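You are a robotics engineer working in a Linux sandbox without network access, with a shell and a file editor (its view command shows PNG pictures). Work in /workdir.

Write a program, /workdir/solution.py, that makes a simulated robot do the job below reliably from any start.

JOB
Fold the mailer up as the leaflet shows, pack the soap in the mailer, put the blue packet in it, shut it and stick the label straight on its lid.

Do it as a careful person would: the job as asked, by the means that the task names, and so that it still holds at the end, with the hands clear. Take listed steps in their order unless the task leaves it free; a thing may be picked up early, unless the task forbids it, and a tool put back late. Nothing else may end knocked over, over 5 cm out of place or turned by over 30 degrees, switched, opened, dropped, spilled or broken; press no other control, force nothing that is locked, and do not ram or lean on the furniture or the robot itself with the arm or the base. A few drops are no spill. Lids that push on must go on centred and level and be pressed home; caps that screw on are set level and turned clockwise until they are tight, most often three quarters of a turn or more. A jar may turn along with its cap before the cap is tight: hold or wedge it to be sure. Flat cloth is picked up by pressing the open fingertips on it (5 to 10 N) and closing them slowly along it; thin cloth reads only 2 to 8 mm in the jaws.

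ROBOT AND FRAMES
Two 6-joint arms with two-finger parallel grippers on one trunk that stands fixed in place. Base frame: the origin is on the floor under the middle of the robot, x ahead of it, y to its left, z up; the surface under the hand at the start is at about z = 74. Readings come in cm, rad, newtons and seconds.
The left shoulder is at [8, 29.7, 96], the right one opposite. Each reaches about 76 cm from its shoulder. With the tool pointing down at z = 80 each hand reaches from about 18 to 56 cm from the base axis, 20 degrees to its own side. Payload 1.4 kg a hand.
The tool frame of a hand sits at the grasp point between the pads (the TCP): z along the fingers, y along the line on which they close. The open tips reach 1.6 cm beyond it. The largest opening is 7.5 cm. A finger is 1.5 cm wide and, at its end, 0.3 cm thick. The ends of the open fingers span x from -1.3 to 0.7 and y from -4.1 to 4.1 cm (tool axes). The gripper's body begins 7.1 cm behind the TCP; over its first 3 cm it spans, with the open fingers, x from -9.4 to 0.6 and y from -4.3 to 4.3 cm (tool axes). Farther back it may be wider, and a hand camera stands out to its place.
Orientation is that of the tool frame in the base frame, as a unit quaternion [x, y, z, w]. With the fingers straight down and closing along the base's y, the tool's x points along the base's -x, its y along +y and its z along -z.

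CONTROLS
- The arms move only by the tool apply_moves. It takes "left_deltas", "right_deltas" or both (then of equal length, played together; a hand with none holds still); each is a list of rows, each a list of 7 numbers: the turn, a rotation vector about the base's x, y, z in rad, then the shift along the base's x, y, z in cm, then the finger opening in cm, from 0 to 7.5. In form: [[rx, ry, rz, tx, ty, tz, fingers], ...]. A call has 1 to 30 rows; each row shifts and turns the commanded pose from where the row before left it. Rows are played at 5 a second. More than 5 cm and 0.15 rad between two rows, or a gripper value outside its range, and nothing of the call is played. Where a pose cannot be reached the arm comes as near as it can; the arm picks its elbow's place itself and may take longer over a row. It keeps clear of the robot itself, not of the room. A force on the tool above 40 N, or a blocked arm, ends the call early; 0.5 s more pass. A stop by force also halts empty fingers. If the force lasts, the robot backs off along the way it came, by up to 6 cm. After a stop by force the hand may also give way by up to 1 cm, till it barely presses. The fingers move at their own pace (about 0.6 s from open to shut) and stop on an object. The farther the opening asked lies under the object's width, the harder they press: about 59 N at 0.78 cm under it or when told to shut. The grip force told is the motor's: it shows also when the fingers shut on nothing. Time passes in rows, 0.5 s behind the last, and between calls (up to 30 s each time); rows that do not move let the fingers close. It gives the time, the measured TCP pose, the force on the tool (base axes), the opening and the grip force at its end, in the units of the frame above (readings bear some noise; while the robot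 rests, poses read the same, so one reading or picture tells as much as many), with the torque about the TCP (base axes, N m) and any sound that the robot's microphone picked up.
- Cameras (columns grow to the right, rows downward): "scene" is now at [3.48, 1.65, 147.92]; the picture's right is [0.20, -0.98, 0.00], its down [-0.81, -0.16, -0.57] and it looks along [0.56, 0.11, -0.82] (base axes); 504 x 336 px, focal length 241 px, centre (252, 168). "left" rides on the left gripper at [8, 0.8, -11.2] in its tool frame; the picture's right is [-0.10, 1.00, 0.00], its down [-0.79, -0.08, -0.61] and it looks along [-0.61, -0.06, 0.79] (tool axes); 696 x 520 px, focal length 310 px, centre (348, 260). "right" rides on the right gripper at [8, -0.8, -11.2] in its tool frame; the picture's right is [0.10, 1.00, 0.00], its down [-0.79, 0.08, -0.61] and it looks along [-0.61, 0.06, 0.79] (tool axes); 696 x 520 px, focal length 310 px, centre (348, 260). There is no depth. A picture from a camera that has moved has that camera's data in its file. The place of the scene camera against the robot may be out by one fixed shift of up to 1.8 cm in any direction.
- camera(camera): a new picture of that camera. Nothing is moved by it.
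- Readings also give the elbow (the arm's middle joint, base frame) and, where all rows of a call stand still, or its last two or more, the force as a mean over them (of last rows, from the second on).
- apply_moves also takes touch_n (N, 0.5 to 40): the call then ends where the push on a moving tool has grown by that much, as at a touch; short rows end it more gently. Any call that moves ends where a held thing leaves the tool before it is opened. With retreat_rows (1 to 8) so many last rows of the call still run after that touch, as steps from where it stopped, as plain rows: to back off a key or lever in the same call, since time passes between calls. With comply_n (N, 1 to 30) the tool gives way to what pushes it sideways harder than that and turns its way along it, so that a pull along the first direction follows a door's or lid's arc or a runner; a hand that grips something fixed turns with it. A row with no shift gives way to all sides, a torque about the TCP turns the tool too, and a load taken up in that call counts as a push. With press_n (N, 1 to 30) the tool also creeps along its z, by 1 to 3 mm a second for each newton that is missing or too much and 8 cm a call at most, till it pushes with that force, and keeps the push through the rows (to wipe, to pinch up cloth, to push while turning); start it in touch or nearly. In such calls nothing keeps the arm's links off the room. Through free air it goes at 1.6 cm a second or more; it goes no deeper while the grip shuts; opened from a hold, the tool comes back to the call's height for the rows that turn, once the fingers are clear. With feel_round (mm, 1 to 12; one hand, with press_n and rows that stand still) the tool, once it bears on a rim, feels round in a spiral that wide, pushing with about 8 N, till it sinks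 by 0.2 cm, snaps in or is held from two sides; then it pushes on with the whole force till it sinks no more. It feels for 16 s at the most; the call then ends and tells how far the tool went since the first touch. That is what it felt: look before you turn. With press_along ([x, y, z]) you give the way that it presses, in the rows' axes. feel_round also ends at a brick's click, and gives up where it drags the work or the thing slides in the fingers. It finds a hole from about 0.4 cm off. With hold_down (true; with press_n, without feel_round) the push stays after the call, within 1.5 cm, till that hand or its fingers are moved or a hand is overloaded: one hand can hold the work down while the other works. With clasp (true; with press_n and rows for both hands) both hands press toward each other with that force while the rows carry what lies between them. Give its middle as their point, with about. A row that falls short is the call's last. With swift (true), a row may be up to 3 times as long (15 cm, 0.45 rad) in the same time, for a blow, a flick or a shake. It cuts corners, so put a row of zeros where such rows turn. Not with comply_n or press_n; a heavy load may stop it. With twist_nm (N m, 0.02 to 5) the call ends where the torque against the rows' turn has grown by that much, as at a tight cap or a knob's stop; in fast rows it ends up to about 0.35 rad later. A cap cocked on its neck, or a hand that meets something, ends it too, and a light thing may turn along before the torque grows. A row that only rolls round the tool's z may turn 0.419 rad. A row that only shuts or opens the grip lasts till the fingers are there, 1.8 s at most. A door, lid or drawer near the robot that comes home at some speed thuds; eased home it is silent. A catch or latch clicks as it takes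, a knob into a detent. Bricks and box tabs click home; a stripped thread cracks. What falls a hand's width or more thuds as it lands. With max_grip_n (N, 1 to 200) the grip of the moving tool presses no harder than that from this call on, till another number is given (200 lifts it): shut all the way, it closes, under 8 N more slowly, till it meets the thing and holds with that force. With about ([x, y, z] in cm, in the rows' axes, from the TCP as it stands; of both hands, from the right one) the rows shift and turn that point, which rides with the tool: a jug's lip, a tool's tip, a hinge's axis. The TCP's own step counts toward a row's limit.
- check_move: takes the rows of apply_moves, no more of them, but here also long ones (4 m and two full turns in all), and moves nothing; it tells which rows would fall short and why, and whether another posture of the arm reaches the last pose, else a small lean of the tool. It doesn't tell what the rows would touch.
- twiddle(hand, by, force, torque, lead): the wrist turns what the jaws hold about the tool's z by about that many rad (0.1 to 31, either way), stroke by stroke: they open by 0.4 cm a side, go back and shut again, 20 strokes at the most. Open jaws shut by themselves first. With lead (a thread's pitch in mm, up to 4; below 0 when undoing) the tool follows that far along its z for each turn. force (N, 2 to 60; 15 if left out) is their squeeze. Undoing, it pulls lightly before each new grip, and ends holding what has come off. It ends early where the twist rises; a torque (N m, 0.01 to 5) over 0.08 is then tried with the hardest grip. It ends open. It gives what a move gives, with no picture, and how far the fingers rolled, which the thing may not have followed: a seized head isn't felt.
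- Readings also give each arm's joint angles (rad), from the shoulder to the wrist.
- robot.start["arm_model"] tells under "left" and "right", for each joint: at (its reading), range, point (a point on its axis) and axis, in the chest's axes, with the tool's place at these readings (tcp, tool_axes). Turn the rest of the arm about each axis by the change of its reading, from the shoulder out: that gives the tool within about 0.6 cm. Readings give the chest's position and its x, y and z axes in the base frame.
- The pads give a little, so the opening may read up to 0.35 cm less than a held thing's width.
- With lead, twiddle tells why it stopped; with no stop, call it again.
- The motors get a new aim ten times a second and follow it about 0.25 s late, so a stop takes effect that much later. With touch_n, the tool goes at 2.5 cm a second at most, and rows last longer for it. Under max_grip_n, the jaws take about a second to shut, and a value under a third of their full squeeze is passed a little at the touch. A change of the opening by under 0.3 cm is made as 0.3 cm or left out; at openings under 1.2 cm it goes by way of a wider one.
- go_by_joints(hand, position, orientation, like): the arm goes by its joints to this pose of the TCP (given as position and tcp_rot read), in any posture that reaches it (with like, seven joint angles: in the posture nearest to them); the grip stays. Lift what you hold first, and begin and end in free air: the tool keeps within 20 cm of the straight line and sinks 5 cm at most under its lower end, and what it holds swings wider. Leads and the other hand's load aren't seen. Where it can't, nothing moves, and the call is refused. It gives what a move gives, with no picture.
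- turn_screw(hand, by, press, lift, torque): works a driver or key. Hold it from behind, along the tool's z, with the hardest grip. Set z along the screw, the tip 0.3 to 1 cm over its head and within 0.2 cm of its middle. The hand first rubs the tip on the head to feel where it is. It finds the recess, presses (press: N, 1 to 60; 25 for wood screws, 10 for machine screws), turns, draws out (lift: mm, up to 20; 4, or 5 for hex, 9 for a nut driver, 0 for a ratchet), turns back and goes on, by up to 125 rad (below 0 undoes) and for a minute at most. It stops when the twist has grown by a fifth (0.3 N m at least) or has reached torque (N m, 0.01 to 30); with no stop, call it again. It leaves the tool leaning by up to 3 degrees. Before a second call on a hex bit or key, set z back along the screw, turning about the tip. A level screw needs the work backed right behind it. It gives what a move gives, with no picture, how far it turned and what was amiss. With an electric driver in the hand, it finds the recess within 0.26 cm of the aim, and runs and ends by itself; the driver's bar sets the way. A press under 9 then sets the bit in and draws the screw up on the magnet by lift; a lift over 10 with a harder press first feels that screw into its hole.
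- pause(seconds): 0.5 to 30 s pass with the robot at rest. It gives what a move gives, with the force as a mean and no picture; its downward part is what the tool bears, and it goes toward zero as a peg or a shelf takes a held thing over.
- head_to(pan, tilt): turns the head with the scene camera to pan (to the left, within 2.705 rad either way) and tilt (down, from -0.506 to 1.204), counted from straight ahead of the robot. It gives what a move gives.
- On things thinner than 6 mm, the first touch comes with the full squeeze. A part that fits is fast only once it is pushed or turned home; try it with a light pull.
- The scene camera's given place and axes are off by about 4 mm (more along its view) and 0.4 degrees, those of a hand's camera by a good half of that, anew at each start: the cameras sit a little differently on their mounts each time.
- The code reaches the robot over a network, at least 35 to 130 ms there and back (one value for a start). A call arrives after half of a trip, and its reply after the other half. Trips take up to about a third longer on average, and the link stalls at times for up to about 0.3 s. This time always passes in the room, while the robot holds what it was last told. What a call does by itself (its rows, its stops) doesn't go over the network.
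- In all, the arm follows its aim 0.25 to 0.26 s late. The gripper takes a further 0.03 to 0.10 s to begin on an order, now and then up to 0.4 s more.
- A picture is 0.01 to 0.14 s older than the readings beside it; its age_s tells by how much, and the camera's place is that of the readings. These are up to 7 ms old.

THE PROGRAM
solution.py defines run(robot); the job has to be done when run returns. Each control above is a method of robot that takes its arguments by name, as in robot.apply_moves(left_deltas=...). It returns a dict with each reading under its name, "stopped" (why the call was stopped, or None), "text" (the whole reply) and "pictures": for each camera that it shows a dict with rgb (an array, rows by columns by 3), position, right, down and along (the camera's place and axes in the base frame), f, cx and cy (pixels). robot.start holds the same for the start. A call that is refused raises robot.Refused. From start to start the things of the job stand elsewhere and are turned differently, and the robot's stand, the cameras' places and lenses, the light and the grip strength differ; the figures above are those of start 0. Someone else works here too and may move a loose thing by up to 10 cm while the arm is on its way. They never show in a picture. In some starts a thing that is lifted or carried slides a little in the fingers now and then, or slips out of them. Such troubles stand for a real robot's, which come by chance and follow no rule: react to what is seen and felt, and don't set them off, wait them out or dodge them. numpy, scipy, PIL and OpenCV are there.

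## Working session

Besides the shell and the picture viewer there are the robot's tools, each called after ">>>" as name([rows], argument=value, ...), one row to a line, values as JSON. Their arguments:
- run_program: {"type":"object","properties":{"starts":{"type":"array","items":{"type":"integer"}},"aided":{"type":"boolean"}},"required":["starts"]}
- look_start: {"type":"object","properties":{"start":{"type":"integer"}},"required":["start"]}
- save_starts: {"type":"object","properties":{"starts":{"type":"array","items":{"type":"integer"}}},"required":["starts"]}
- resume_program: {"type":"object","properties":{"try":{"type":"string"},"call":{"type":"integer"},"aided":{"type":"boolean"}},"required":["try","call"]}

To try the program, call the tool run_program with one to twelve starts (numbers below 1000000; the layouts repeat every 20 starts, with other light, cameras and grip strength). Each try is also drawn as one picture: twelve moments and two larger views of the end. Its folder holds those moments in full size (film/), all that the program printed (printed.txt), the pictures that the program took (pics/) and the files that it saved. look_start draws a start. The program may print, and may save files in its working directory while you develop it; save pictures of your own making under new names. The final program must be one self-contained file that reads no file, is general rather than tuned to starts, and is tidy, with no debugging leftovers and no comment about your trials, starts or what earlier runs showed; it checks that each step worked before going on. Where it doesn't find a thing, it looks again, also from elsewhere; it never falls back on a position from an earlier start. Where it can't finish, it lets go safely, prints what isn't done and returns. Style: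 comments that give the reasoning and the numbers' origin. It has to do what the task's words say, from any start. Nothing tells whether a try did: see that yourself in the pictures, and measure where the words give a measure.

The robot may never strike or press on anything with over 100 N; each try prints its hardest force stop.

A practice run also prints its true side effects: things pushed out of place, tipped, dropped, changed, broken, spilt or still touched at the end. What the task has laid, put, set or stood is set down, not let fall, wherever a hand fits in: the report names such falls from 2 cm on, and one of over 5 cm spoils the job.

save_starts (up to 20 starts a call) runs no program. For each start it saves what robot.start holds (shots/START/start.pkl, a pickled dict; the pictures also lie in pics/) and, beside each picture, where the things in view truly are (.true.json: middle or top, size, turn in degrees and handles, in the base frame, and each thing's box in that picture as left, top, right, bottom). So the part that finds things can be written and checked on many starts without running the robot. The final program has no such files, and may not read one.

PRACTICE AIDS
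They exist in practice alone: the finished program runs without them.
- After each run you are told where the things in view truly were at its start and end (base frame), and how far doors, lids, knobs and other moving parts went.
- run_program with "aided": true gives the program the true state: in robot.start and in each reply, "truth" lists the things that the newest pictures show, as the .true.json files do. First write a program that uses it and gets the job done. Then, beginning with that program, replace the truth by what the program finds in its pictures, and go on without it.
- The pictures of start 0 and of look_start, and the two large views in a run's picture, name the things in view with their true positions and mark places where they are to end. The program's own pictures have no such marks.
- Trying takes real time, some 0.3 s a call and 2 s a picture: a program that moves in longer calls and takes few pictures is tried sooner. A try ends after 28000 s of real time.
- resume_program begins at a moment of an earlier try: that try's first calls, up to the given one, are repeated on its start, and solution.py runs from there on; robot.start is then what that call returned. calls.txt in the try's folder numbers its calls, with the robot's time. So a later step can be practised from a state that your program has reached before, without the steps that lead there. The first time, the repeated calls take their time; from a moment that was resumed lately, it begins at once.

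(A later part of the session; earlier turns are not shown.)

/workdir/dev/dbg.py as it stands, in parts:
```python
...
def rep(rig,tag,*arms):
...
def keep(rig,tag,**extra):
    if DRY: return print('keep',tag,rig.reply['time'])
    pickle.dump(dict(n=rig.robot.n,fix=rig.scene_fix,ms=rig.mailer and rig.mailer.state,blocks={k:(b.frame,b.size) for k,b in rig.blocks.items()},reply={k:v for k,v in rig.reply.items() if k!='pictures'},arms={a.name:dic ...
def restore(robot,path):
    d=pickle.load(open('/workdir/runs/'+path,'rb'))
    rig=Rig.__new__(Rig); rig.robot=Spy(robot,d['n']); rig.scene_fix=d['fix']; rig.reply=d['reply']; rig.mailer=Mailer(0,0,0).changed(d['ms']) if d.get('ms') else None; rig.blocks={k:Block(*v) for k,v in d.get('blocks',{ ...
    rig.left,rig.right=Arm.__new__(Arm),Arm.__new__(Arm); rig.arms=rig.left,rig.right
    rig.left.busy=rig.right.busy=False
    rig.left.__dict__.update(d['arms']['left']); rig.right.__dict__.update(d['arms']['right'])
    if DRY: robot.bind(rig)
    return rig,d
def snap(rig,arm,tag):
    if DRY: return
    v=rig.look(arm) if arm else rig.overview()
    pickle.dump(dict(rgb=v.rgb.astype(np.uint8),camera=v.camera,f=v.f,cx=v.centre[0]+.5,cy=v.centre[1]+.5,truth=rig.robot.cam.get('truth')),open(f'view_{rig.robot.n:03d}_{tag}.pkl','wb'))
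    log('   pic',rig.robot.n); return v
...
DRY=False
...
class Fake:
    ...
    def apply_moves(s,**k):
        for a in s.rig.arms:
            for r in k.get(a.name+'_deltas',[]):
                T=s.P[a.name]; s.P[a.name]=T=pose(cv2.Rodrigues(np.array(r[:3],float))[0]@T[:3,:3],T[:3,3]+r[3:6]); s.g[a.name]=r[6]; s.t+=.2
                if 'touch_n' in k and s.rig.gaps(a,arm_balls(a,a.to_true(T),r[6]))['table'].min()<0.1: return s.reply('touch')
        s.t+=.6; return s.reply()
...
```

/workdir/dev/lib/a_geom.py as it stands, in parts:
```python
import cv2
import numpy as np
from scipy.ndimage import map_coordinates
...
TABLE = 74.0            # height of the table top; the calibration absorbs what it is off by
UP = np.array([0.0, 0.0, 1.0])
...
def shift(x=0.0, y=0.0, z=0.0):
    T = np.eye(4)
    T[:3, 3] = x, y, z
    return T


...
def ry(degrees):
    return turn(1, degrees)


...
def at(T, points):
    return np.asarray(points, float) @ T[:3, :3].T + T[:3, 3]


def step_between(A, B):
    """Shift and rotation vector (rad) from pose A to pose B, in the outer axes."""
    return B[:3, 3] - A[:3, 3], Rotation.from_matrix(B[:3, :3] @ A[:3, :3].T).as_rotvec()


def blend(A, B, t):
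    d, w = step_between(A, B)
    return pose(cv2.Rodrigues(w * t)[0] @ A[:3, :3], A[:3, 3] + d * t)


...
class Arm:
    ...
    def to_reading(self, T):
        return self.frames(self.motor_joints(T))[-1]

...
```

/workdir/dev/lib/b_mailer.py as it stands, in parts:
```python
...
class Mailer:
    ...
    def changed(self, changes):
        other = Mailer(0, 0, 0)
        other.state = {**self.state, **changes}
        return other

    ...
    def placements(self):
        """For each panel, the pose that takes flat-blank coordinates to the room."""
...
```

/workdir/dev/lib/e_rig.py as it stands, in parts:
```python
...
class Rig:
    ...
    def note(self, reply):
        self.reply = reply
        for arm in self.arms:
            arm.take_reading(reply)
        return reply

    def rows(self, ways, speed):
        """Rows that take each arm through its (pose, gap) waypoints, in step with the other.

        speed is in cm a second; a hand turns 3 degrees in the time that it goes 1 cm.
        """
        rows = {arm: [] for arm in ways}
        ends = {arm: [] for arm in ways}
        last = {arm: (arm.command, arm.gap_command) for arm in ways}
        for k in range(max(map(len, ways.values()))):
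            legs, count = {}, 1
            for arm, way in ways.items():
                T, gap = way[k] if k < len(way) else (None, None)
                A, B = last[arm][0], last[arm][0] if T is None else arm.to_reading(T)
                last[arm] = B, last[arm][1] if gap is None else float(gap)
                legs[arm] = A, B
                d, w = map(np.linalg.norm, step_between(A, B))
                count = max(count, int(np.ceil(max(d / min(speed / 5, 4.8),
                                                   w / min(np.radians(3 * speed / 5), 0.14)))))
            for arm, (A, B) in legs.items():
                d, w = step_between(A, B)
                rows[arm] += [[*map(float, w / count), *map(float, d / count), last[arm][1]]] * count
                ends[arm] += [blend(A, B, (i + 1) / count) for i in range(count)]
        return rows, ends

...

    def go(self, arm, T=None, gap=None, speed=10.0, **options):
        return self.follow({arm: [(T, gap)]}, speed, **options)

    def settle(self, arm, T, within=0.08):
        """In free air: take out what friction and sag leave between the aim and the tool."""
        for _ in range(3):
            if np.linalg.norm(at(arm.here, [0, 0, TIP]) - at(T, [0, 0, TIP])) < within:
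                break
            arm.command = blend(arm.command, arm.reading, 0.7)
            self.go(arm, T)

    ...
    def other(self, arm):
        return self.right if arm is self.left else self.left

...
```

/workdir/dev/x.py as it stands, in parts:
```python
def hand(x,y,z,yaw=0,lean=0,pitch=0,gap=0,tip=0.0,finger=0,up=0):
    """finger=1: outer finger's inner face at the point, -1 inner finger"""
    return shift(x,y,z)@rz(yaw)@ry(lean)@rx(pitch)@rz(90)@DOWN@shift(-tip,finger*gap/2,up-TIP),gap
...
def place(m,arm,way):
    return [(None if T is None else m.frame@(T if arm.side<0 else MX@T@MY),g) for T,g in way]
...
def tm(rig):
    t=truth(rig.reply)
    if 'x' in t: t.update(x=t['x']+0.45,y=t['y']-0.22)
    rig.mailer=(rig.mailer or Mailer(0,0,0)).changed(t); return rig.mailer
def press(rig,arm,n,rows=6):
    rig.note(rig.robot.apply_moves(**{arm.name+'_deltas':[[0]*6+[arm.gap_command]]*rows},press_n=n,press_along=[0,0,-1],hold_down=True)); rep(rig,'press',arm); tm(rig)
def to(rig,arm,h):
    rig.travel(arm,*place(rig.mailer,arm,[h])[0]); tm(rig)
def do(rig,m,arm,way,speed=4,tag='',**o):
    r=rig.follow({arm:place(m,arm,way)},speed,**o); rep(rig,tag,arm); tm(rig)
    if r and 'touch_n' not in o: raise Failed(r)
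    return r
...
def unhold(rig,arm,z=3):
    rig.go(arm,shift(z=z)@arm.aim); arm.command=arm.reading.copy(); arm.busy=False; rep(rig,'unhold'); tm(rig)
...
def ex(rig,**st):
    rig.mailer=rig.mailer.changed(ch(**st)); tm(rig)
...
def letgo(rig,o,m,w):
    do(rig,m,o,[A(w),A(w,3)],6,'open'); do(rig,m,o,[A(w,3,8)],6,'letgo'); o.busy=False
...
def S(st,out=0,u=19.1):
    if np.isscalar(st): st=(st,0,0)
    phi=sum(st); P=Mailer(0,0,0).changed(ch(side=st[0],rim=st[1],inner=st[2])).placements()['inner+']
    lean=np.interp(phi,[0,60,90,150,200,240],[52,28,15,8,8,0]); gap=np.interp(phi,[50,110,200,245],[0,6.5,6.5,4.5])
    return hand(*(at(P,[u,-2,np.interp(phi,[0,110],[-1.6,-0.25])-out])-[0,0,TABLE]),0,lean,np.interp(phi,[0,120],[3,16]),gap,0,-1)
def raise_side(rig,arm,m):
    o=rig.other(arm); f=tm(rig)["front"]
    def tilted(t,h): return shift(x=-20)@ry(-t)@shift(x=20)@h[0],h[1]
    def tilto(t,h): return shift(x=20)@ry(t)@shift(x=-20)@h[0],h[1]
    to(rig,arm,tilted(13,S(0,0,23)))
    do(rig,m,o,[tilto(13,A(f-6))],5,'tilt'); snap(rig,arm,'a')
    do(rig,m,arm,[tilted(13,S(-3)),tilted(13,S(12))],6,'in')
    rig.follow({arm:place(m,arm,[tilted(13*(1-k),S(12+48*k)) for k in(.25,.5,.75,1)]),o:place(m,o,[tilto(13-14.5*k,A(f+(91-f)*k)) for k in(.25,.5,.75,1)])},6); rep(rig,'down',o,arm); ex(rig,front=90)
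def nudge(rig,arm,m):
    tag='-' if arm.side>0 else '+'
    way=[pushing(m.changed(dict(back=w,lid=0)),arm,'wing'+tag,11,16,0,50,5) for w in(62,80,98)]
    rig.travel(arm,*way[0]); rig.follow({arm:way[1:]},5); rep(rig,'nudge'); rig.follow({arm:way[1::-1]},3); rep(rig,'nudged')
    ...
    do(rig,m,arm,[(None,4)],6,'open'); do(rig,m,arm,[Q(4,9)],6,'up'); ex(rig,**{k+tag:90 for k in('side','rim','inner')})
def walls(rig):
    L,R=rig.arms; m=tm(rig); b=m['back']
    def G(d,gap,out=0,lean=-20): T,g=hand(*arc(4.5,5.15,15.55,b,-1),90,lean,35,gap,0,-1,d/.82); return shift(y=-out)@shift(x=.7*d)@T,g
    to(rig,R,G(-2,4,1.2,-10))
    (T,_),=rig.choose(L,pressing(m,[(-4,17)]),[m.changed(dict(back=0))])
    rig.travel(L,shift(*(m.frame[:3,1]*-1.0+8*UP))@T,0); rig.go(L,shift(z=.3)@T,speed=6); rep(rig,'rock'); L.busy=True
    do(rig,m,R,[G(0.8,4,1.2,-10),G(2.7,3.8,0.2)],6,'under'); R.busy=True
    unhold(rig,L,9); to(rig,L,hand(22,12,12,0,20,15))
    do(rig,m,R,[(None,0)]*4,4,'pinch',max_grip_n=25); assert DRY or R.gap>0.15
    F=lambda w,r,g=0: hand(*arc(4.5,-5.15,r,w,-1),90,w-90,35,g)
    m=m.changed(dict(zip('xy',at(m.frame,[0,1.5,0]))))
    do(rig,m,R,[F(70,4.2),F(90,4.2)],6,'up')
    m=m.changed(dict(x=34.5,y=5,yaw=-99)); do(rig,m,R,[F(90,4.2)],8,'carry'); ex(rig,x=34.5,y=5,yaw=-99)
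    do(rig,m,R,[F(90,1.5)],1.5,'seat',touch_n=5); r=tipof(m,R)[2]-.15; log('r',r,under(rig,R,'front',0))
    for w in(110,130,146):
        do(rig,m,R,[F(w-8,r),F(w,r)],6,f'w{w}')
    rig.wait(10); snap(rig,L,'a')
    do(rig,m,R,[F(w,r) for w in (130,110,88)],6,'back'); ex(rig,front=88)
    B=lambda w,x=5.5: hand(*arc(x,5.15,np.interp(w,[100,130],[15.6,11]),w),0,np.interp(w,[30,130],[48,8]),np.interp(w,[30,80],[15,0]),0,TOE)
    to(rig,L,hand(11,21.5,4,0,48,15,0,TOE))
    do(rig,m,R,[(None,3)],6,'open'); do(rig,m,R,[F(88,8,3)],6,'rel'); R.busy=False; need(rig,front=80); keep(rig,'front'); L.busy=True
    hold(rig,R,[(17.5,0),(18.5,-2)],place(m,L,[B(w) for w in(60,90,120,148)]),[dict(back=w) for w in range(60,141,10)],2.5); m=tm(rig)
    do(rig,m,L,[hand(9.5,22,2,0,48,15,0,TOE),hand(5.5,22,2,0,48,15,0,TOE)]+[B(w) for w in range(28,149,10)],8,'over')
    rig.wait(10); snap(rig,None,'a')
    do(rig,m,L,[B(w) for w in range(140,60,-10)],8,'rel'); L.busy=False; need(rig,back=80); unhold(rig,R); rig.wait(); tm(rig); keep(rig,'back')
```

View /workdir/v/a.png

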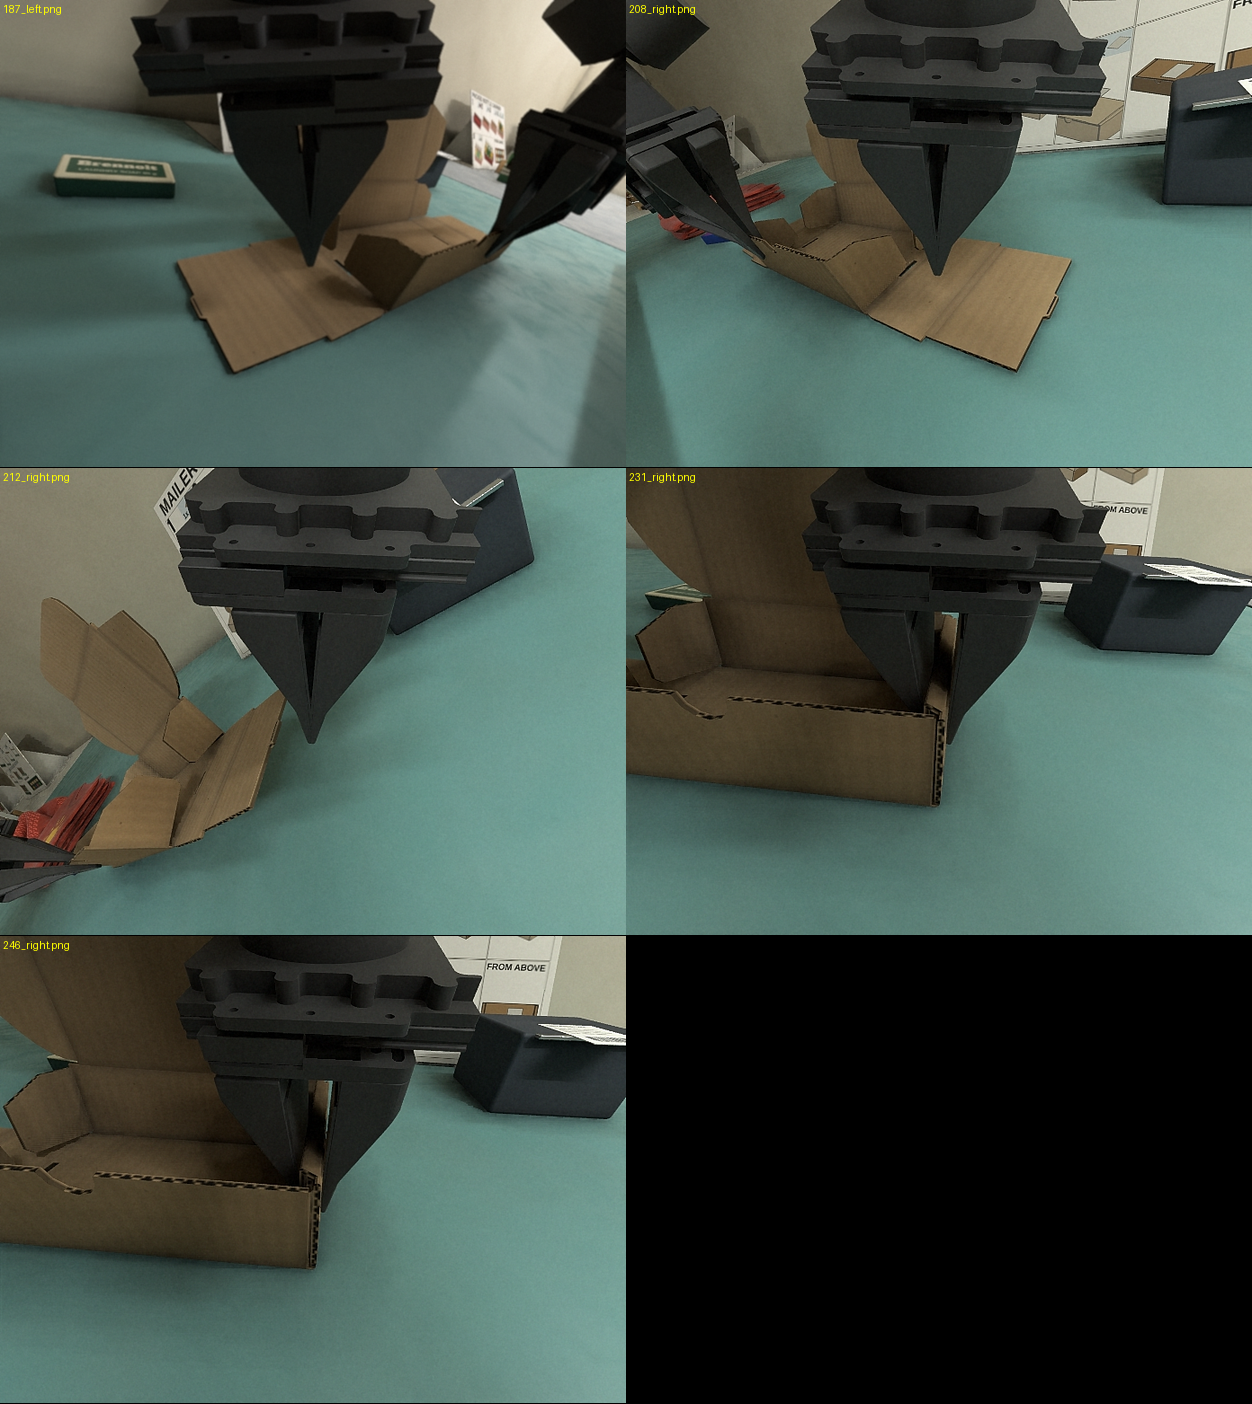

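```bash
cd /workdir; ls runs/037_start3 | head -20; grep -n -A14 "def earhold" runs/037_start3/*.py | cut -c1-240; grep -i -B1 -A3 "press" runs/037_start3/log.txt | cut -c1-200 | head -30
```

```text
calls.txt
film
film.png
log.txt
pics
printed.txt
solution.py
view_203_a.pkl
view_208_a.pkl
view_219_a.pkl
1062:def earhold(rig,arm):
1063-    tag='-' if arm.side>0 else '+'; m=tm(rig)
1064-    def H(mm,dz=0,dg=0):
1065-        P=mm.changed(dict(x=0,y=0,yaw=0)).placements()
1066-        a,b=[at(P[e+tag],[-arm.side*12.0,s*9.62,0.15])*[-arm.side,1,1]-[0,0,TABLE] for e,s in(('front ear',-1),('back ear',1))]
1067-        d=b-a
1068-        return hand(*((a+b)/2+dz*UP),np.degrees(np.arctan2(d[1],d[0])),0,3,np.linalg.norm(d)-0.5+dg)
1069-    up=m.changed(dict(front=92,back=92))
1070-    to(rig,arm,H(m,1.5)); rig.settle(arm,place(m,arm,[H(m,1.0)])[0][0]); snap(rig,arm,'a')
1071-    do(rig,m,arm,[H(m,-0.1)],2,'touch')
1072-    for t in(.5,1): do(rig,m,arm,[H(m.changed({k:m[k]+t*(92-m[k]) for k in('front','back')}),-0.1-0.1*t)],2,'in')
1073-    press(rig,arm,8); arm.busy=True; snap(rig,arm,'a')
1074-def roll(rig,arm,m):
1075-    tag='-' if arm.side>0 else '+'; s0=np.array([tm(rig)[k+tag] for k in('side','rim','inner')])
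1076-    def S(st,out=0):
509 in l:e[0.4,0.2,0.1] 1.2 F[-1,0,2] g4.09 | be-=50 side+=48
510 press l:e[0.5,0.1,-0.7] 1.2 F[0,0,8] g3.78 | be-=47 fe+=88
   pic 208
514 p169 r:e[0.2,-0.1,-0.1] 0.6 F[-2,-2,0] g6.48 | inner+=74 rim+=36 side+=57 be+=78
516 p191 r:e[-0.0,-1.2,-0.1] 3.0 F[-1,-4,5] g6.51 | x=38.5 inner+=67 rim+=40 side+=46 be+=73
```

```bash
cd /workdir; python3 - <<'E'
s=open('dev/x.py').read()
a=s.index("def nudge"); b=s.index("def walls")
s=s[:a]+'''def earhold(rig,arm,n=15):
    tag='-' if arm.side>0 else '+'; m=tm(rig)
    def H(mm,dz=0,dg=0):
        P=mm.changed(dict(x=0,y=0,yaw=0)).placements()
        a,b=[at(P[e+tag],[-arm.side*12.5,s*9.33,0.15])*[-arm.side,1,1]-[0,0,TABLE] for e,s in(('front ear',-1),('back ear',1))]
        d=b-a
        return hand(*((a+b)/2+dz*UP),np.degrees(np.arctan2(d[1],d[0])),0,8,np.linalg.norm(d)-0.3+dg)
    to(rig,arm,H(m,1.5)); rig.settle(arm,place(m,arm,[H(m,1.0)])[0][0]); snap(rig,arm,'a')
    do(rig,m,arm,[H(m,0)],2,'touch')
    for t in(.5,1): do(rig,m,arm,[H(m.changed({k:m[k]+t*(92-m[k]) for k in('front','back')}),-0.15*t)],2,'in')
    press(rig,arm,n); arm.busy=True; snap(rig,arm,'a')
def roll(rig,arm,m,K):
    K=np.array(K)
    for a,b in zip(K,K[1:]):
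        for half in np.linspace(a,b,7)[1:].reshape(2,3,3):
            do(rig,m,arm,[S(s) for s in half],6,f'p{half[-1].sum():.0f}')
def Q(g,z=2.3,y=-2): return hand(9,y,z,0,0,16,g)
def click(rig,arm,m):
    tag='-' if arm.side>0 else '+'
    for g in(3,2,1.5,1.1): do(rig,m,arm,[Q(g),(None,None),(None,None)],4,f'g{g}',max_grip_n=25)
    do(rig,m,arm,[Q(0)]+[(None,None)]*8,4,'shut',max_grip_n=10)
    for k in range(1,7):
        if tm(rig)['rim'+tag]>84 or arm.force[2]>24: break
        do(rig,m,arm,[Q(0,2.3-.27*k),(None,None)],2,'down')
    snap(rig,arm,'a'); return tm(rig)['rim'+tag]>82
def leave(rig,arm,m):
    tag='-' if arm.side>0 else '+'
    do(rig,m,arm,[(None,4)],6,'open'); do(rig,m,arm,[Q(4,9)],6,'up'); ex(rig,**{k+tag:90 for k in('side','rim','inner')})
'''+s[b:]
open('dev/x.py','w').write(s)
E
cat > dev/e.py <<'E'
@guarded
def run(robot):
    rig,d=restore(robot,'041_start3/keep_ears.pkl'); L,R=rig.arms; m=tm(rig).changed(dict(x=39,y=4,yaw=-90))
    raise_side(rig,R,m); roll(rig,R,m,[(60,0,0),(92,15,12),(92,65,22)]); R.busy=True; ex(rig,sideP=90,rimP=65,innerP=22)
    letgo(rig,L,m,90); earhold(rig,L); keep(rig,'held')
    roll(rig,R,m,[(92,65,22),(92,92,30),(92,92,65)]); keep(rig,'rolled')
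    click(rig,R,m); keep(rig,'clicked')
    do(rig,m,R,[(None,2.5)],6,'open'); snap(rig,L,'a')
E
dev/dry
```

```text
keep held 25
keep rolled 30
keep clicked 43
```

>>> resume_program(try="041_start3", call=165, aided=true)

```text
start 3: the program ran to its end; ended at 452 s after 23 calls; force stops 0; side effects: pk box left front ear is still touched; pk box left back ear is still touched; pk box right inner is still touched; pk box lid is still touched; picture: runs/042_start3/film.png
truly, at the start (base frame, cm): mailer middle [37.1, 0.1, 74.1], turned -84.0 degrees; soap middle [57.1, 25.3, 74.9], turned -99.0 degrees; mailer inside top [37.5, 0.1, 74.3], turned -84.0 degrees; blue packet middle [35.8, 36.7, 74.8], turned -66.0 degrees; label middle [54.3, -26.1, 81.5], turned -86.0 degrees; mailer right front ear middle [30.6, -11.9, 74.1], turned to -0.0 degrees (shut 90.0, open 0.0); mailer right outer wall middle [38.3, -11.8, 74.1], turned to -0.0 degrees (shut 90.0, open 0.0); mailer front wall middle [29.3, -0.7, 74.1], turned to 0.0 degrees (shut 90.0, open 0.0); mailer right wall top middle [38.7, -14.8, 74.1], turned to -0.0 degrees (shut 90.0, open 0.0); mailer right inner wall middle [39.0, -17.7, 74.1], turned to 0.0 degrees (shut 90.0, open 0.0); mailer right back ear middle [45.9, -10.2, 74.1], turned to 0.0 degrees (shut 90.0, open 0.0); mailer left inner wall middle [35.2, 17.9, 74.1], turned to -0.0 degrees (shut 90.0, open 0.0); mailer back wall middle [44.8, 0.9, 74.1], turned to -0.0 degrees (shut 90.0, open 0.0); mailer left wall top middle [35.5, 15.0, 74.1], turned to -0.0 degrees (shut 90.0, open 0.0); mailer left outer wall middle [35.8, 12.0, 74.1], turned to -0.0 degrees (shut 90.0, open 0.0); mailer left front ear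 middle [28.3, 10.4, 74.1], turned to -0.0 degrees (shut 90.0, open 0.0)
truly, at the end (base frame, cm): mailer middle [38.9, 4.3, 74.1], turned -89.0 degrees; soap middle [57.1, 25.3, 74.9], turned -99.0 degrees; mailer inside top [39.3, 4.3, 74.3], turned -89.0 degrees; blue packet middle [35.8, 36.7, 74.8], turned -66.0 degrees; label middle [54.3, -26.1, 81.5], turned -86.0 degrees; mailer right front ear middle [36.2, -4.7, 76.6], turned to 89.4 degrees (shut 90.0, open 0.0); mailer right inner wall middle [39.0, -2.6, 77.5], turned to 37.9 degrees (shut 90.0, open 0.0); mailer right wall top middle [39.0, -4.7, 79.4], turned to 98.0 degrees (shut 90.0, open 0.0); mailer right outer wall middle [39.0, -5.0, 76.8], turned to 89.4 degrees (shut 90.0, open 0.0); mailer left front ear middle [35.8, 13.8, 76.6], turned to 75.7 degrees (shut 90.0, open 0.0); mailer left back ear middle [41.8, 14.2, 76.6], turned to 68.9 degrees (shut 90.0, open 0.0); mailer right back ear middle [41.9, -4.6, 76.6], turned to 89.4 degrees (shut 90.0, open 0.0); mailer left outer wall middle [38.7, 16.3, 74.2], turned to 0.8 degrees (shut 90.0, open 0.0); mailer left lid wing middle [43.8, 14.5, 84.5], turned to 0.2 degrees (shut 90.0, open 0.0); mailer left wall top middle [38.7, 19.3, 74.2], turned to 0.9 degrees (shut 90.0, open 0.0); mailer front wall middle [33.8, 4.3, 76.8], turned to 91.5 degrees (shut 90.0, open 0.0)
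truly, parts that move: mailer right front ear turns from 90 (shut) to 0 (open) degrees: -0 at the start, -1.2 to 142.5 on the way, 89.4 at the end; mailer right outer wall turns from 90 (shut) to 0 (open) degrees: -0 at the start, -0 to 90.5 on the way, 89.4 at the end; mailer front wall turns from 90 (shut) to 0 (open) degrees: 0 at the start, 0 to 91.5 on the way, 91.5 at the end; mailer right wall top turns from 90 (shut) to 0 (open) degrees: -0 at the start, -0.2 to 98.2 on the way, 98 at the end; mailer right inner wall turns from 90 (shut) to 0 (open) degrees: 0 at the start, 0 to 37.9 on the way, 37.9 at the end; mailer right back ear turns from 90 (shut) to 0 (open) degrees: 0 at the start, -1.2 to 140.4 on the way, 89.4 at the end; mailer left inner wall turns from 90 (shut) to 0 (open) degrees: -0 at the start, -0.1 to 0.5 on the way, 0.5 at the end; mailer back wall turns from 90 (shut) to 0 (open) degrees: -0 at the start, -0 to 87.6 on the way, 75.4 at the end
```

```bash
cd /workdir; dev/lg 200 190
```

```text
runs/042_start3
425 tilt l:e[-0.1,0.0,0.1] 1.3 F[0,-1,-1] g0.27 | x=38.6 y=4.9 yaw=-90 tilt=12 z=3.8 fe-=83 front=72 side-=2 be-=82 back=75 fe+=84
   pic 168
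427 in r:e[-0.0,-0.1,-0.4] 0.6 F[2,-1,-2] g0.0 | inner+=4 rim+=5 side+=10 be+=82
430 down l:e[-0.1,-0.2,0.5] 0.8 F[-2,5,14] g0.28 r:e[-0.2,-0.1,-0.2] 0.3 F[2,-1,0] g1.09 | y=4.1 tilt=0 z=-0.1 inner+=8 front=91 rim+=9 side+=49 fe+=87
431 p90 r:e[-0.2,-0.1,-0.1] 0.5 F[-1,-1,-1] g4.27 | side+=73
433 p119 r:e[-0.2,-0.2,-0.0] 0.6 F[2,-1,2] g6.43 | inner+=13 rim+=15 fe+=90 side+=90 be+=90
434 p149 r:e[-0.2,-0.2,-0.1] 1.0 F[-2,-3,2] g6.43 | rim+=47 be+=93
435 p179 r:e[-0.3,-0.3,-0.1] 0.8 F[0,-2,4] g6.43 | rim+=65 inner+=27 be+=97
436 open l:e[-0.0,-0.1,0.1] 0.7 F[1,-1,-1] g2.98 |
438 letgo l:e[0.1,-0.2,0.1] 0.7 F[0,0,-1] g2.98 |
   pic 180
443 touch l:e[-0.4,0.2,0.2] 0.9 F[-2,0,6] g4.26 | rim+=68 inner+=23 be-=78 be+=93
444 in l:e[-0.4,0.2,0.1] 1.1 F[0,0,8] g3.39 | be-=74 be+=90
445 in l:e[-0.1,0.3,0.2] 1.0 F[-1,1,5] g2.64 | fe-=80 be-=72
447 press l:e[-0.1,0.5,0.0] 1.4 F[-1,1,15] g2.62 | fe-=77 be-=69
   pic 185
KEEP held call 185
449 p196 r:e[-0.1,-0.0,0.1] 0.5 F[0,0,2] g6.44 | rim+=81
450 p214 r:e[-0.2,-0.1,0.1] 0.5 F[-4,-3,5] g5.87 | rim+=98 inner+=26
452 p232 r:e[0.0,0.0,0.0] 0.0 F[1,2,0] g5.08 | inner+=38 stopped in row 3 (right hand): the held thing left the tool; the comma
    do(rig,m,arm,[S(s) for s in half],6,f'p{half[-1].sum():.0f}')
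    ~~^^^^^^^^^^^^^^^^^^^^^^^^^^^^^^^^^^^^^^^^^^^^^^^^^^^^^^^^^^^
  File "solution.py", line 953, in do
    if r and 'touch_n' not in o: raise Failed(r)
                                 ^^^^^^^^^^^^^^^
<run_path>.Failed: stopped in row 3 (right hand): the held thing left the tool; the commanded pose is now the measured one
```

```bash
cd /workdir; python3 - <<'E'
s=open('dev/lib/e_rig.py').read()
a=s.index("    def rows(self"); b=s.index("    def go(self")
s=s[:a]+'''    def steps(self, ways, speed):
        """For each arm, the (reading, gap) that it is to have after each row.

        The arms pass their (pose, gap) waypoints in step; None keeps what went before. speed is
        in cm a second; a hand turns 3 degrees in the time that it goes 1 cm.
        """
        steps = {arm: [] for arm in ways}
        last = {arm: (arm.command, arm.gap_command) for arm in ways}
        for k in range(max(map(len, ways.values()))):
            legs, count = {}, 1
            for arm, way in ways.items():
                T, gap = way[k] if k < len(way) else (None, None)
                A, B = last[arm][0], last[arm][0] if T is None else arm.to_reading(T)
                last[arm] = B, last[arm][1] if gap is None else float(gap)
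                legs[arm] = A, B
                d, w = map(np.linalg.norm, step_between(A, B))
                count = max(count, int(np.ceil(max(d / min(speed / 5, 4.0),
                                                   w / min(np.radians(3 * speed / 5), 0.13)))))
            for arm, (A, B) in legs.items():
                steps[arm] += [(blend(A, B, (i + 1) / count), last[arm][1]) for i in range(count)]
        return steps

    def follow(self, ways, speed=10.0, carrying=False, **options):
        """Play the waypoints. Returns why the robot stopped early, or None."""
        steps = self.steps(ways, speed)
        while any(steps.values()):
            for arm, ahead in steps.items():
                starts = [arm.command] + [T for T, _ in ahead]
                options[arm.name + "_deltas"] = [
                    [*np.concatenate(step_between(A, B)[::-1]).tolist(), gap]
                    for A, (B, gap) in zip(starts, ahead[:30])]
            stopped = self.note(self.robot.apply_moves(**options))["stopped"]
            row = re.search(r"row (\\d+)", stopped or "")
            played = max(int(row[1]), 1) if row else 30
            for arm, ahead in steps.items():
                arm.command, arm.gap_command = ahead[:played][-1]
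                steps[arm] = ahead[played:]
                if stopped:
                    if steps[arm]:
                        steps[arm].insert(0, (blend(arm.reading, arm.command, 0.6), arm.gap_command))
                    arm.command = arm.reading.copy()
            # Card that slides off a pushing finger is reported as a held thing that got away.
            if stopped and (carrying or "left the tool" not in stopped):
                return stopped
        return None

'''+s[b:]
open('dev/lib/e_rig.py','w').write(s)
s=open('dev/lib/a_geom.py').read()
s=s.replace("import cv2\n","import re\n\nimport cv2\n",1)
open('dev/lib/a_geom.py','w').write(s)
s=open('dev/x.py').read()
s=s.replace("np.degrees(np.arctan2(d[1],d[0])),0,8,","np.degrees(np.arctan2(d[1],d[0])),0,16,")
s=s.replace("{k:m[k]+t*(92-m[k]) for k in('front','back')}","{k:m[k]+t*(92-m[k]) for k in('front','back','front ear'+tag,'back ear'+tag)}")
s=s.replace("def earhold(rig,arm,n=15)","def earhold(rig,arm,n=10)")
s+='''def raise_side2(rig,arm,m):
    o=rig.other(arm)
    def tilted(t,h,s=1): return shift(x=-9.5*s)@ry(-t*s)@shift(x=9.5*s)@h[0],h[1]
    to(rig,arm,tilted(9,S(0,0,23)))
    do(rig,m,o,[tilted(9,Q(0),-1)],5,'tilt'); snap(rig,arm,'a')
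    do(rig,m,arm,[tilted(9,S(-3)),tilted(9,S(12))],6,'in')
    rig.follow({arm:place(m,arm,[tilted(9*(1-k),S(12+48*k)) for k in(.25,.5,.75,1)]),o:place(m,o,[tilted(9-9*k,Q(0,2.3-.3*k),-1) for k in(.25,.5,.75,1)])},6); rep(rig,'down',o,arm)
'''
open('dev/x.py','w').write(s)
E
cat > dev/e.py <<'E'
@guarded
def run(robot):
    rig,d=restore(robot,'041_start3/keep_ears.pkl'); L,R=rig.arms; m=tm(rig).changed(dict(x=39,y=4,yaw=-90))
    raise_side(rig,R,m); roll(rig,R,m,[(60,0,0),(92,15,12),(92,60,20)]); R.busy=True; ex(rig,sideP=90,rimP=60,innerP=20)
    letgo(rig,L,m,90); earhold(rig,L); keep(rig,'held')
    roll(rig,R,m,[(92,60,20),(92,92,30),(92,92,65)]); keep(rig,'rolled')
    click(rig,R,m); keep(rig,'clicked')
    do(rig,m,R,[(None,2.5)],6,'open'); do(rig,m,R,[Q(2.5)],6,'open'); snap(rig,L,'a')
    ex(rig,innerP=90); assert tm(rig)['inner+']+tm(rig)['rim+']>172 or DRY
    do(rig,m,R,[Q(0)]+[(None,None)]*6,4,'shut',max_grip_n=12); unhold(rig,L,5); rig.mailer=rig.mailer.changed(dict(back=88))
    raise_side2(rig,L,m); roll(rig,L,m,[(60,0,0),(92,15,12),(92,92,25),(92,92,65)]); click(rig,L,m); leave(rig,L,m); leave(rig,R,m); keep(rig,'side2')
E
dev/dry
```

```text
keep held 25
keep rolled 30
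keep clicked 43
keep side2 85
```

>>> resume_program(try="041_start3", call=165, aided=true)

```text
start 3: the program ran to its end; ended at 507 s after 63 calls; force stops 0; side effects: none; picture: runs/043_start3/film.png
truly, at the start (base frame, cm): mailer middle [37.1, 0.1, 74.1], turned -84.0 degrees; soap middle [57.1, 25.3, 74.9], turned -99.0 degrees; mailer inside top [37.5, 0.1, 74.3], turned -84.0 degrees; blue packet middle [35.8, 36.7, 74.8], turned -66.0 degrees; label middle [54.3, -26.1, 81.5], turned -86.0 degrees; mailer right front ear middle [30.6, -11.9, 74.1], turned to -0.0 degrees (shut 90.0, open 0.0); mailer right outer wall middle [38.3, -11.8, 74.1], turned to -0.0 degrees (shut 90.0, open 0.0); mailer front wall middle [29.3, -0.7, 74.1], turned to 0.0 degrees (shut 90.0, open 0.0); mailer right wall top middle [38.7, -14.8, 74.1], turned to -0.0 degrees (shut 90.0, open 0.0); mailer right inner wall middle [39.0, -17.7, 74.1], turned to 0.0 degrees (shut 90.0, open 0.0); mailer right back ear middle [45.9, -10.2, 74.1], turned to 0.0 degrees (shut 90.0, open 0.0); mailer left inner wall middle [35.2, 17.9, 74.1], turned to -0.0 degrees (shut 90.0, open 0.0); mailer back wall middle [44.8, 0.9, 74.1], turned to -0.0 degrees (shut 90.0, open 0.0); mailer left wall top middle [35.5, 15.0, 74.1], turned to -0.0 degrees (shut 90.0, open 0.0); mailer left outer wall middle [35.8, 12.0, 74.1], turned to -0.0 degrees (shut 90.0, open 0.0); mailer left front ear middle [28.3, 10.4, 74.1], turned to -0.0 degrees (shut 90.0, open 0.0)
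truly, at the end (base frame, cm): mailer middle [38.8, 4.4, 74.1], turned -89.0 degrees; soap middle [57.1, 25.3, 74.9], turned -99.0 degrees; mailer inside top [39.2, 4.4, 74.3], turned -89.0 degrees; blue packet middle [35.8, 36.7, 74.8], turned -66.0 degrees; label middle [54.3, -26.1, 81.5], turned -86.0 degrees; mailer left inner wall middle [38.7, 14.6, 80.3], turned to 41.2 degrees (shut 90.0, open 0.0); mailer right wall top middle [39.0, -4.7, 79.5], turned to 82.0 degrees (shut 90.0, open 0.0); mailer left wall top middle [38.7, 16.9, 78.6], turned to 56.6 degrees (shut 90.0, open 0.0); mailer right front ear middle [36.0, -4.7, 76.7], turned to 89.4 degrees (shut 90.0, open 0.0); mailer left front ear middle [35.8, 13.5, 76.7], turned to 86.1 degrees (shut 90.0, open 0.0); mailer right inner wall middle [39.0, -4.3, 77.0], turned to 97.1 degrees (shut 90.0, open 0.0); mailer right outer wall middle [39.0, -5.0, 76.8], turned to 89.5 degrees (shut 90.0, open 0.0); mailer left lid wing middle [44.1, 14.6, 84.5], turned to 0.2 degrees (shut 90.0, open 0.0); mailer right lid wing middle [44.3, -5.7, 84.5], turned to 0.8 degrees (shut 90.0, open 0.0); mailer left outer wall middle [38.7, 15.4, 76.2], turned to 51.2 degrees (shut 90.0, open 0.0); mailer left back ear middle [41.7, 13.6, 76.7], turned to 85.9 degrees (shut 90.0, open 0.0)
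truly, parts that move: mailer right front ear turns from 90 (shut) to 0 (open) degrees: -0 at the start, -0 to 90.1 on the way, 89.4 at the end; mailer right outer wall turns from 90 (shut) to 0 (open) degrees: -0 at the start, -0 to 90.5 on the way, 89.5 at the end; mailer front wall turns from 90 (shut) to 0 (open) degrees: 0 at the start, 0 to 90.6 on the way, 89.8 at the end; mailer right wall top turns from 90 (shut) to 0 (open) degrees: -0 at the start, -0.2 to 98.8 on the way, 82 at the end; mailer right inner wall turns from 90 (shut) to 0 (open) degrees: 0 at the start, 0 to 108.8 on the way, 97.1 at the end; mailer right back ear turns from 90 (shut) to 0 (open) degrees: 0 at the start, 0 to 98 on the way, 89.4 at the end; mailer left inner wall turns from 90 (shut) to 0 (open) degrees: -0 at the start, -0.1 to 75.1 on the way, 41.2 at the end; mailer back wall turns from 90 (shut) to 0 (open) degrees: -0 at the start, -0 to 89.9 on the way, 89.9 at the end
```

```bash
cd /workdir; dev/lg 200 190 | tail -n +9
```

```text
435 p172 r:e[-0.2,-0.3,-0.1] 1.0 F[-1,-2,2] g6.43 | rim+=64 inner+=20 be+=97
437 open l:e[-0.1,-0.2,0.1] 0.8 F[1,0,0] g2.98 |
438 letgo l:e[0.1,-0.1,0.1] 0.7 F[1,0,0] g2.98 |
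   pic 181
444 touch l:e[-0.3,0.1,0.3] 1.0 F[-2,1,6] g4.26 | rim+=66 inner+=17 be+=94
445 in l:e[-0.4,0.3,0.1] 1.3 F[-3,1,7] g3.41 | be+=90
446 in l:e[-0.1,0.3,0.3] 0.8 F[1,0,9] g2.66 | fe-=86 be-=85
448 press l:e[-0.1,0.3,0.3] 1.0 F[-1,2,10] g2.66 |
   pic 186
KEEP held call 186
449 p193 r:e[-0.2,-0.1,-0.0] 0.3 F[0,-1,1] g6.43 | rim+=87
450 p214 r:e[-0.2,-0.1,0.0] 0.8 F[-2,-2,5] g5.88 | rim+=99 inner+=25
451 p232 r:e[0.1,0.2,0.0] 0.9 F[-1,-1,2] g5.08 | x=39.0 inner+=39 be-=88
453 p249 r:e[0.1,0.7,0.0] 1.7 F[0,2,1] g4.5 | inner+=47
KEEP rolled call 190
454 g3 r:e[0.1,0.8,-0.0] 1.9 F[1,2,1] g3.05 | inner+=53
456 g2 r:e[0.1,0.5,-0.1] 1.4 F[0,0,0] g2.02 | inner+=72 rim+=91
457 g1.5 r:e[-0.0,0.5,-0.1] 1.3 F[-1,0,0] g1.7 | inner+=86 rim+=80
458 g1.1 r:e[-0.1,0.3,-0.0] 0.9 F[0,-1,0] g1.19 | inner+=104 rim+=71
461 shut r:e[-0.0,0.2,-0.1] 0.5 F[0,-1,2] g0.92 | inner+=109
462 down r:e[-0.0,0.1,0.1] 0.6 F[0,1,4] g0.93 | inner+=106 rim+=74
463 down r:e[-0.0,0.1,0.2] 0.7 F[-1,-1,9] g0.94 | inner+=100 rim+=81 heard: click
464 down r:e[-0.0,0.2,0.3] 0.7 F[-1,0,9] g0.94 |
465 down r:e[-0.0,0.1,0.4] 0.7 F[0,1,8] g0.94 |
466 down r:e[-0.0,0.2,0.4] 0.7 F[0,0,8] g0.93 |
467 down r:e[0.0,0.2,0.4] 0.7 F[0,-1,8] g0.93 |
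   pic 202
KEEP clicked call 202
468 open r:e[-0.1,-0.0,0.1] 0.3 F[0,0,1] g2.53 | fe-=88
470 open r:e[-0.1,-0.0,-0.3] 0.4 F[0,0,-1] g2.53 |
   pic 205
473 shut r:e[-0.2,0.1,-0.2] 0.6 F[1,0,-1] g0.9 |
474 unhold | be-=82 fe-=83
480 tilt r:e[-0.3,-0.1,-0.2] 0.9 F[0,0,1] g0.9 | tilt=8 z=1.4 back=90
   pic 210
483 in l:e[-0.0,0.0,-0.1] 1.0 F[0,2,-1] g0.0 | inner-=4 rim-=4 side-=8
485 down r:e[-0.2,0.1,0.0] 0.9 F[-1,-1,0] g0.9 l:e[0.1,0.1,-0.0] 0.9 F[0,0,1] g1.09 | tilt=1 z=0.2 inner+=98 inner-=9 rim+=83 rim-=10 side-=47 fe-=86
487 p90 l:e[0.2,0.2,-0.0] 1.2 F[0,1,0] g4.27 | inner-=6 rim-=8 side-=72 fe-=88
488 p119 l:e[0.2,0.3,0.1] 1.4 F[1,2,1] g6.35 | inner-=11 rim-=13 fe-=90 side-=90
490 p164 l:e[0.1,0.3,0.2] 1.4 F[0,2,1] g6.36 | rim-=56 inner-=13 be-=90
491 p209 l:e[0.1,-0.1,0.1] 0.7 F[-1,1,3] g6.06 | rim-=99
492 p229 l:e[0.2,-0.4,0.2] 1.2 F[0,0,3] g5.21 | inner-=28
493 p249 l:e[0.2,-0.7,0.3] 1.7 F[1,-1,2] g4.62 | inner-=40
495 g3 l:e[0.2,-0.6,0.1] 1.7 F[1,-1,1] g2.99 | y=4.5 inner-=48
496 g2 l:e[0.1,-0.3,0.1] 0.9 F[0,-1,1] g2.13 | inner-=62
498 g1.5 l:e[0.0,-0.4,0.2] 0.9 F[1,0,2] g1.91 | inner-=74 rim-=88
499 g1.1 l:e[0.0,-0.4,0.2] 0.9 F[0,0,2] g1.91 |
501 shut l:e[0.0,-0.4,0.2] 0.9 F[1,1,1] g1.91 |
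   pic 224
502 open l:e[0.1,-0.3,0.1] 1.0 F[1,0,0] g4.02 | inner-=62 side-=88 rim-=86
504 up l:e[-0.0,-0.2,-0.0] 0.1 F[2,0,0] g4.01 | inner-=41 rim-=57 fe-=86 side-=51
505 open r:e[-0.3,0.1,-0.0] 0.7 F[0,-1,-1] g4.0 |
507 up r:e[-0.3,0.1,-0.2] 0.8 F[1,0,-1] g4.0 | be-=86
KEEP side2 call 228
```

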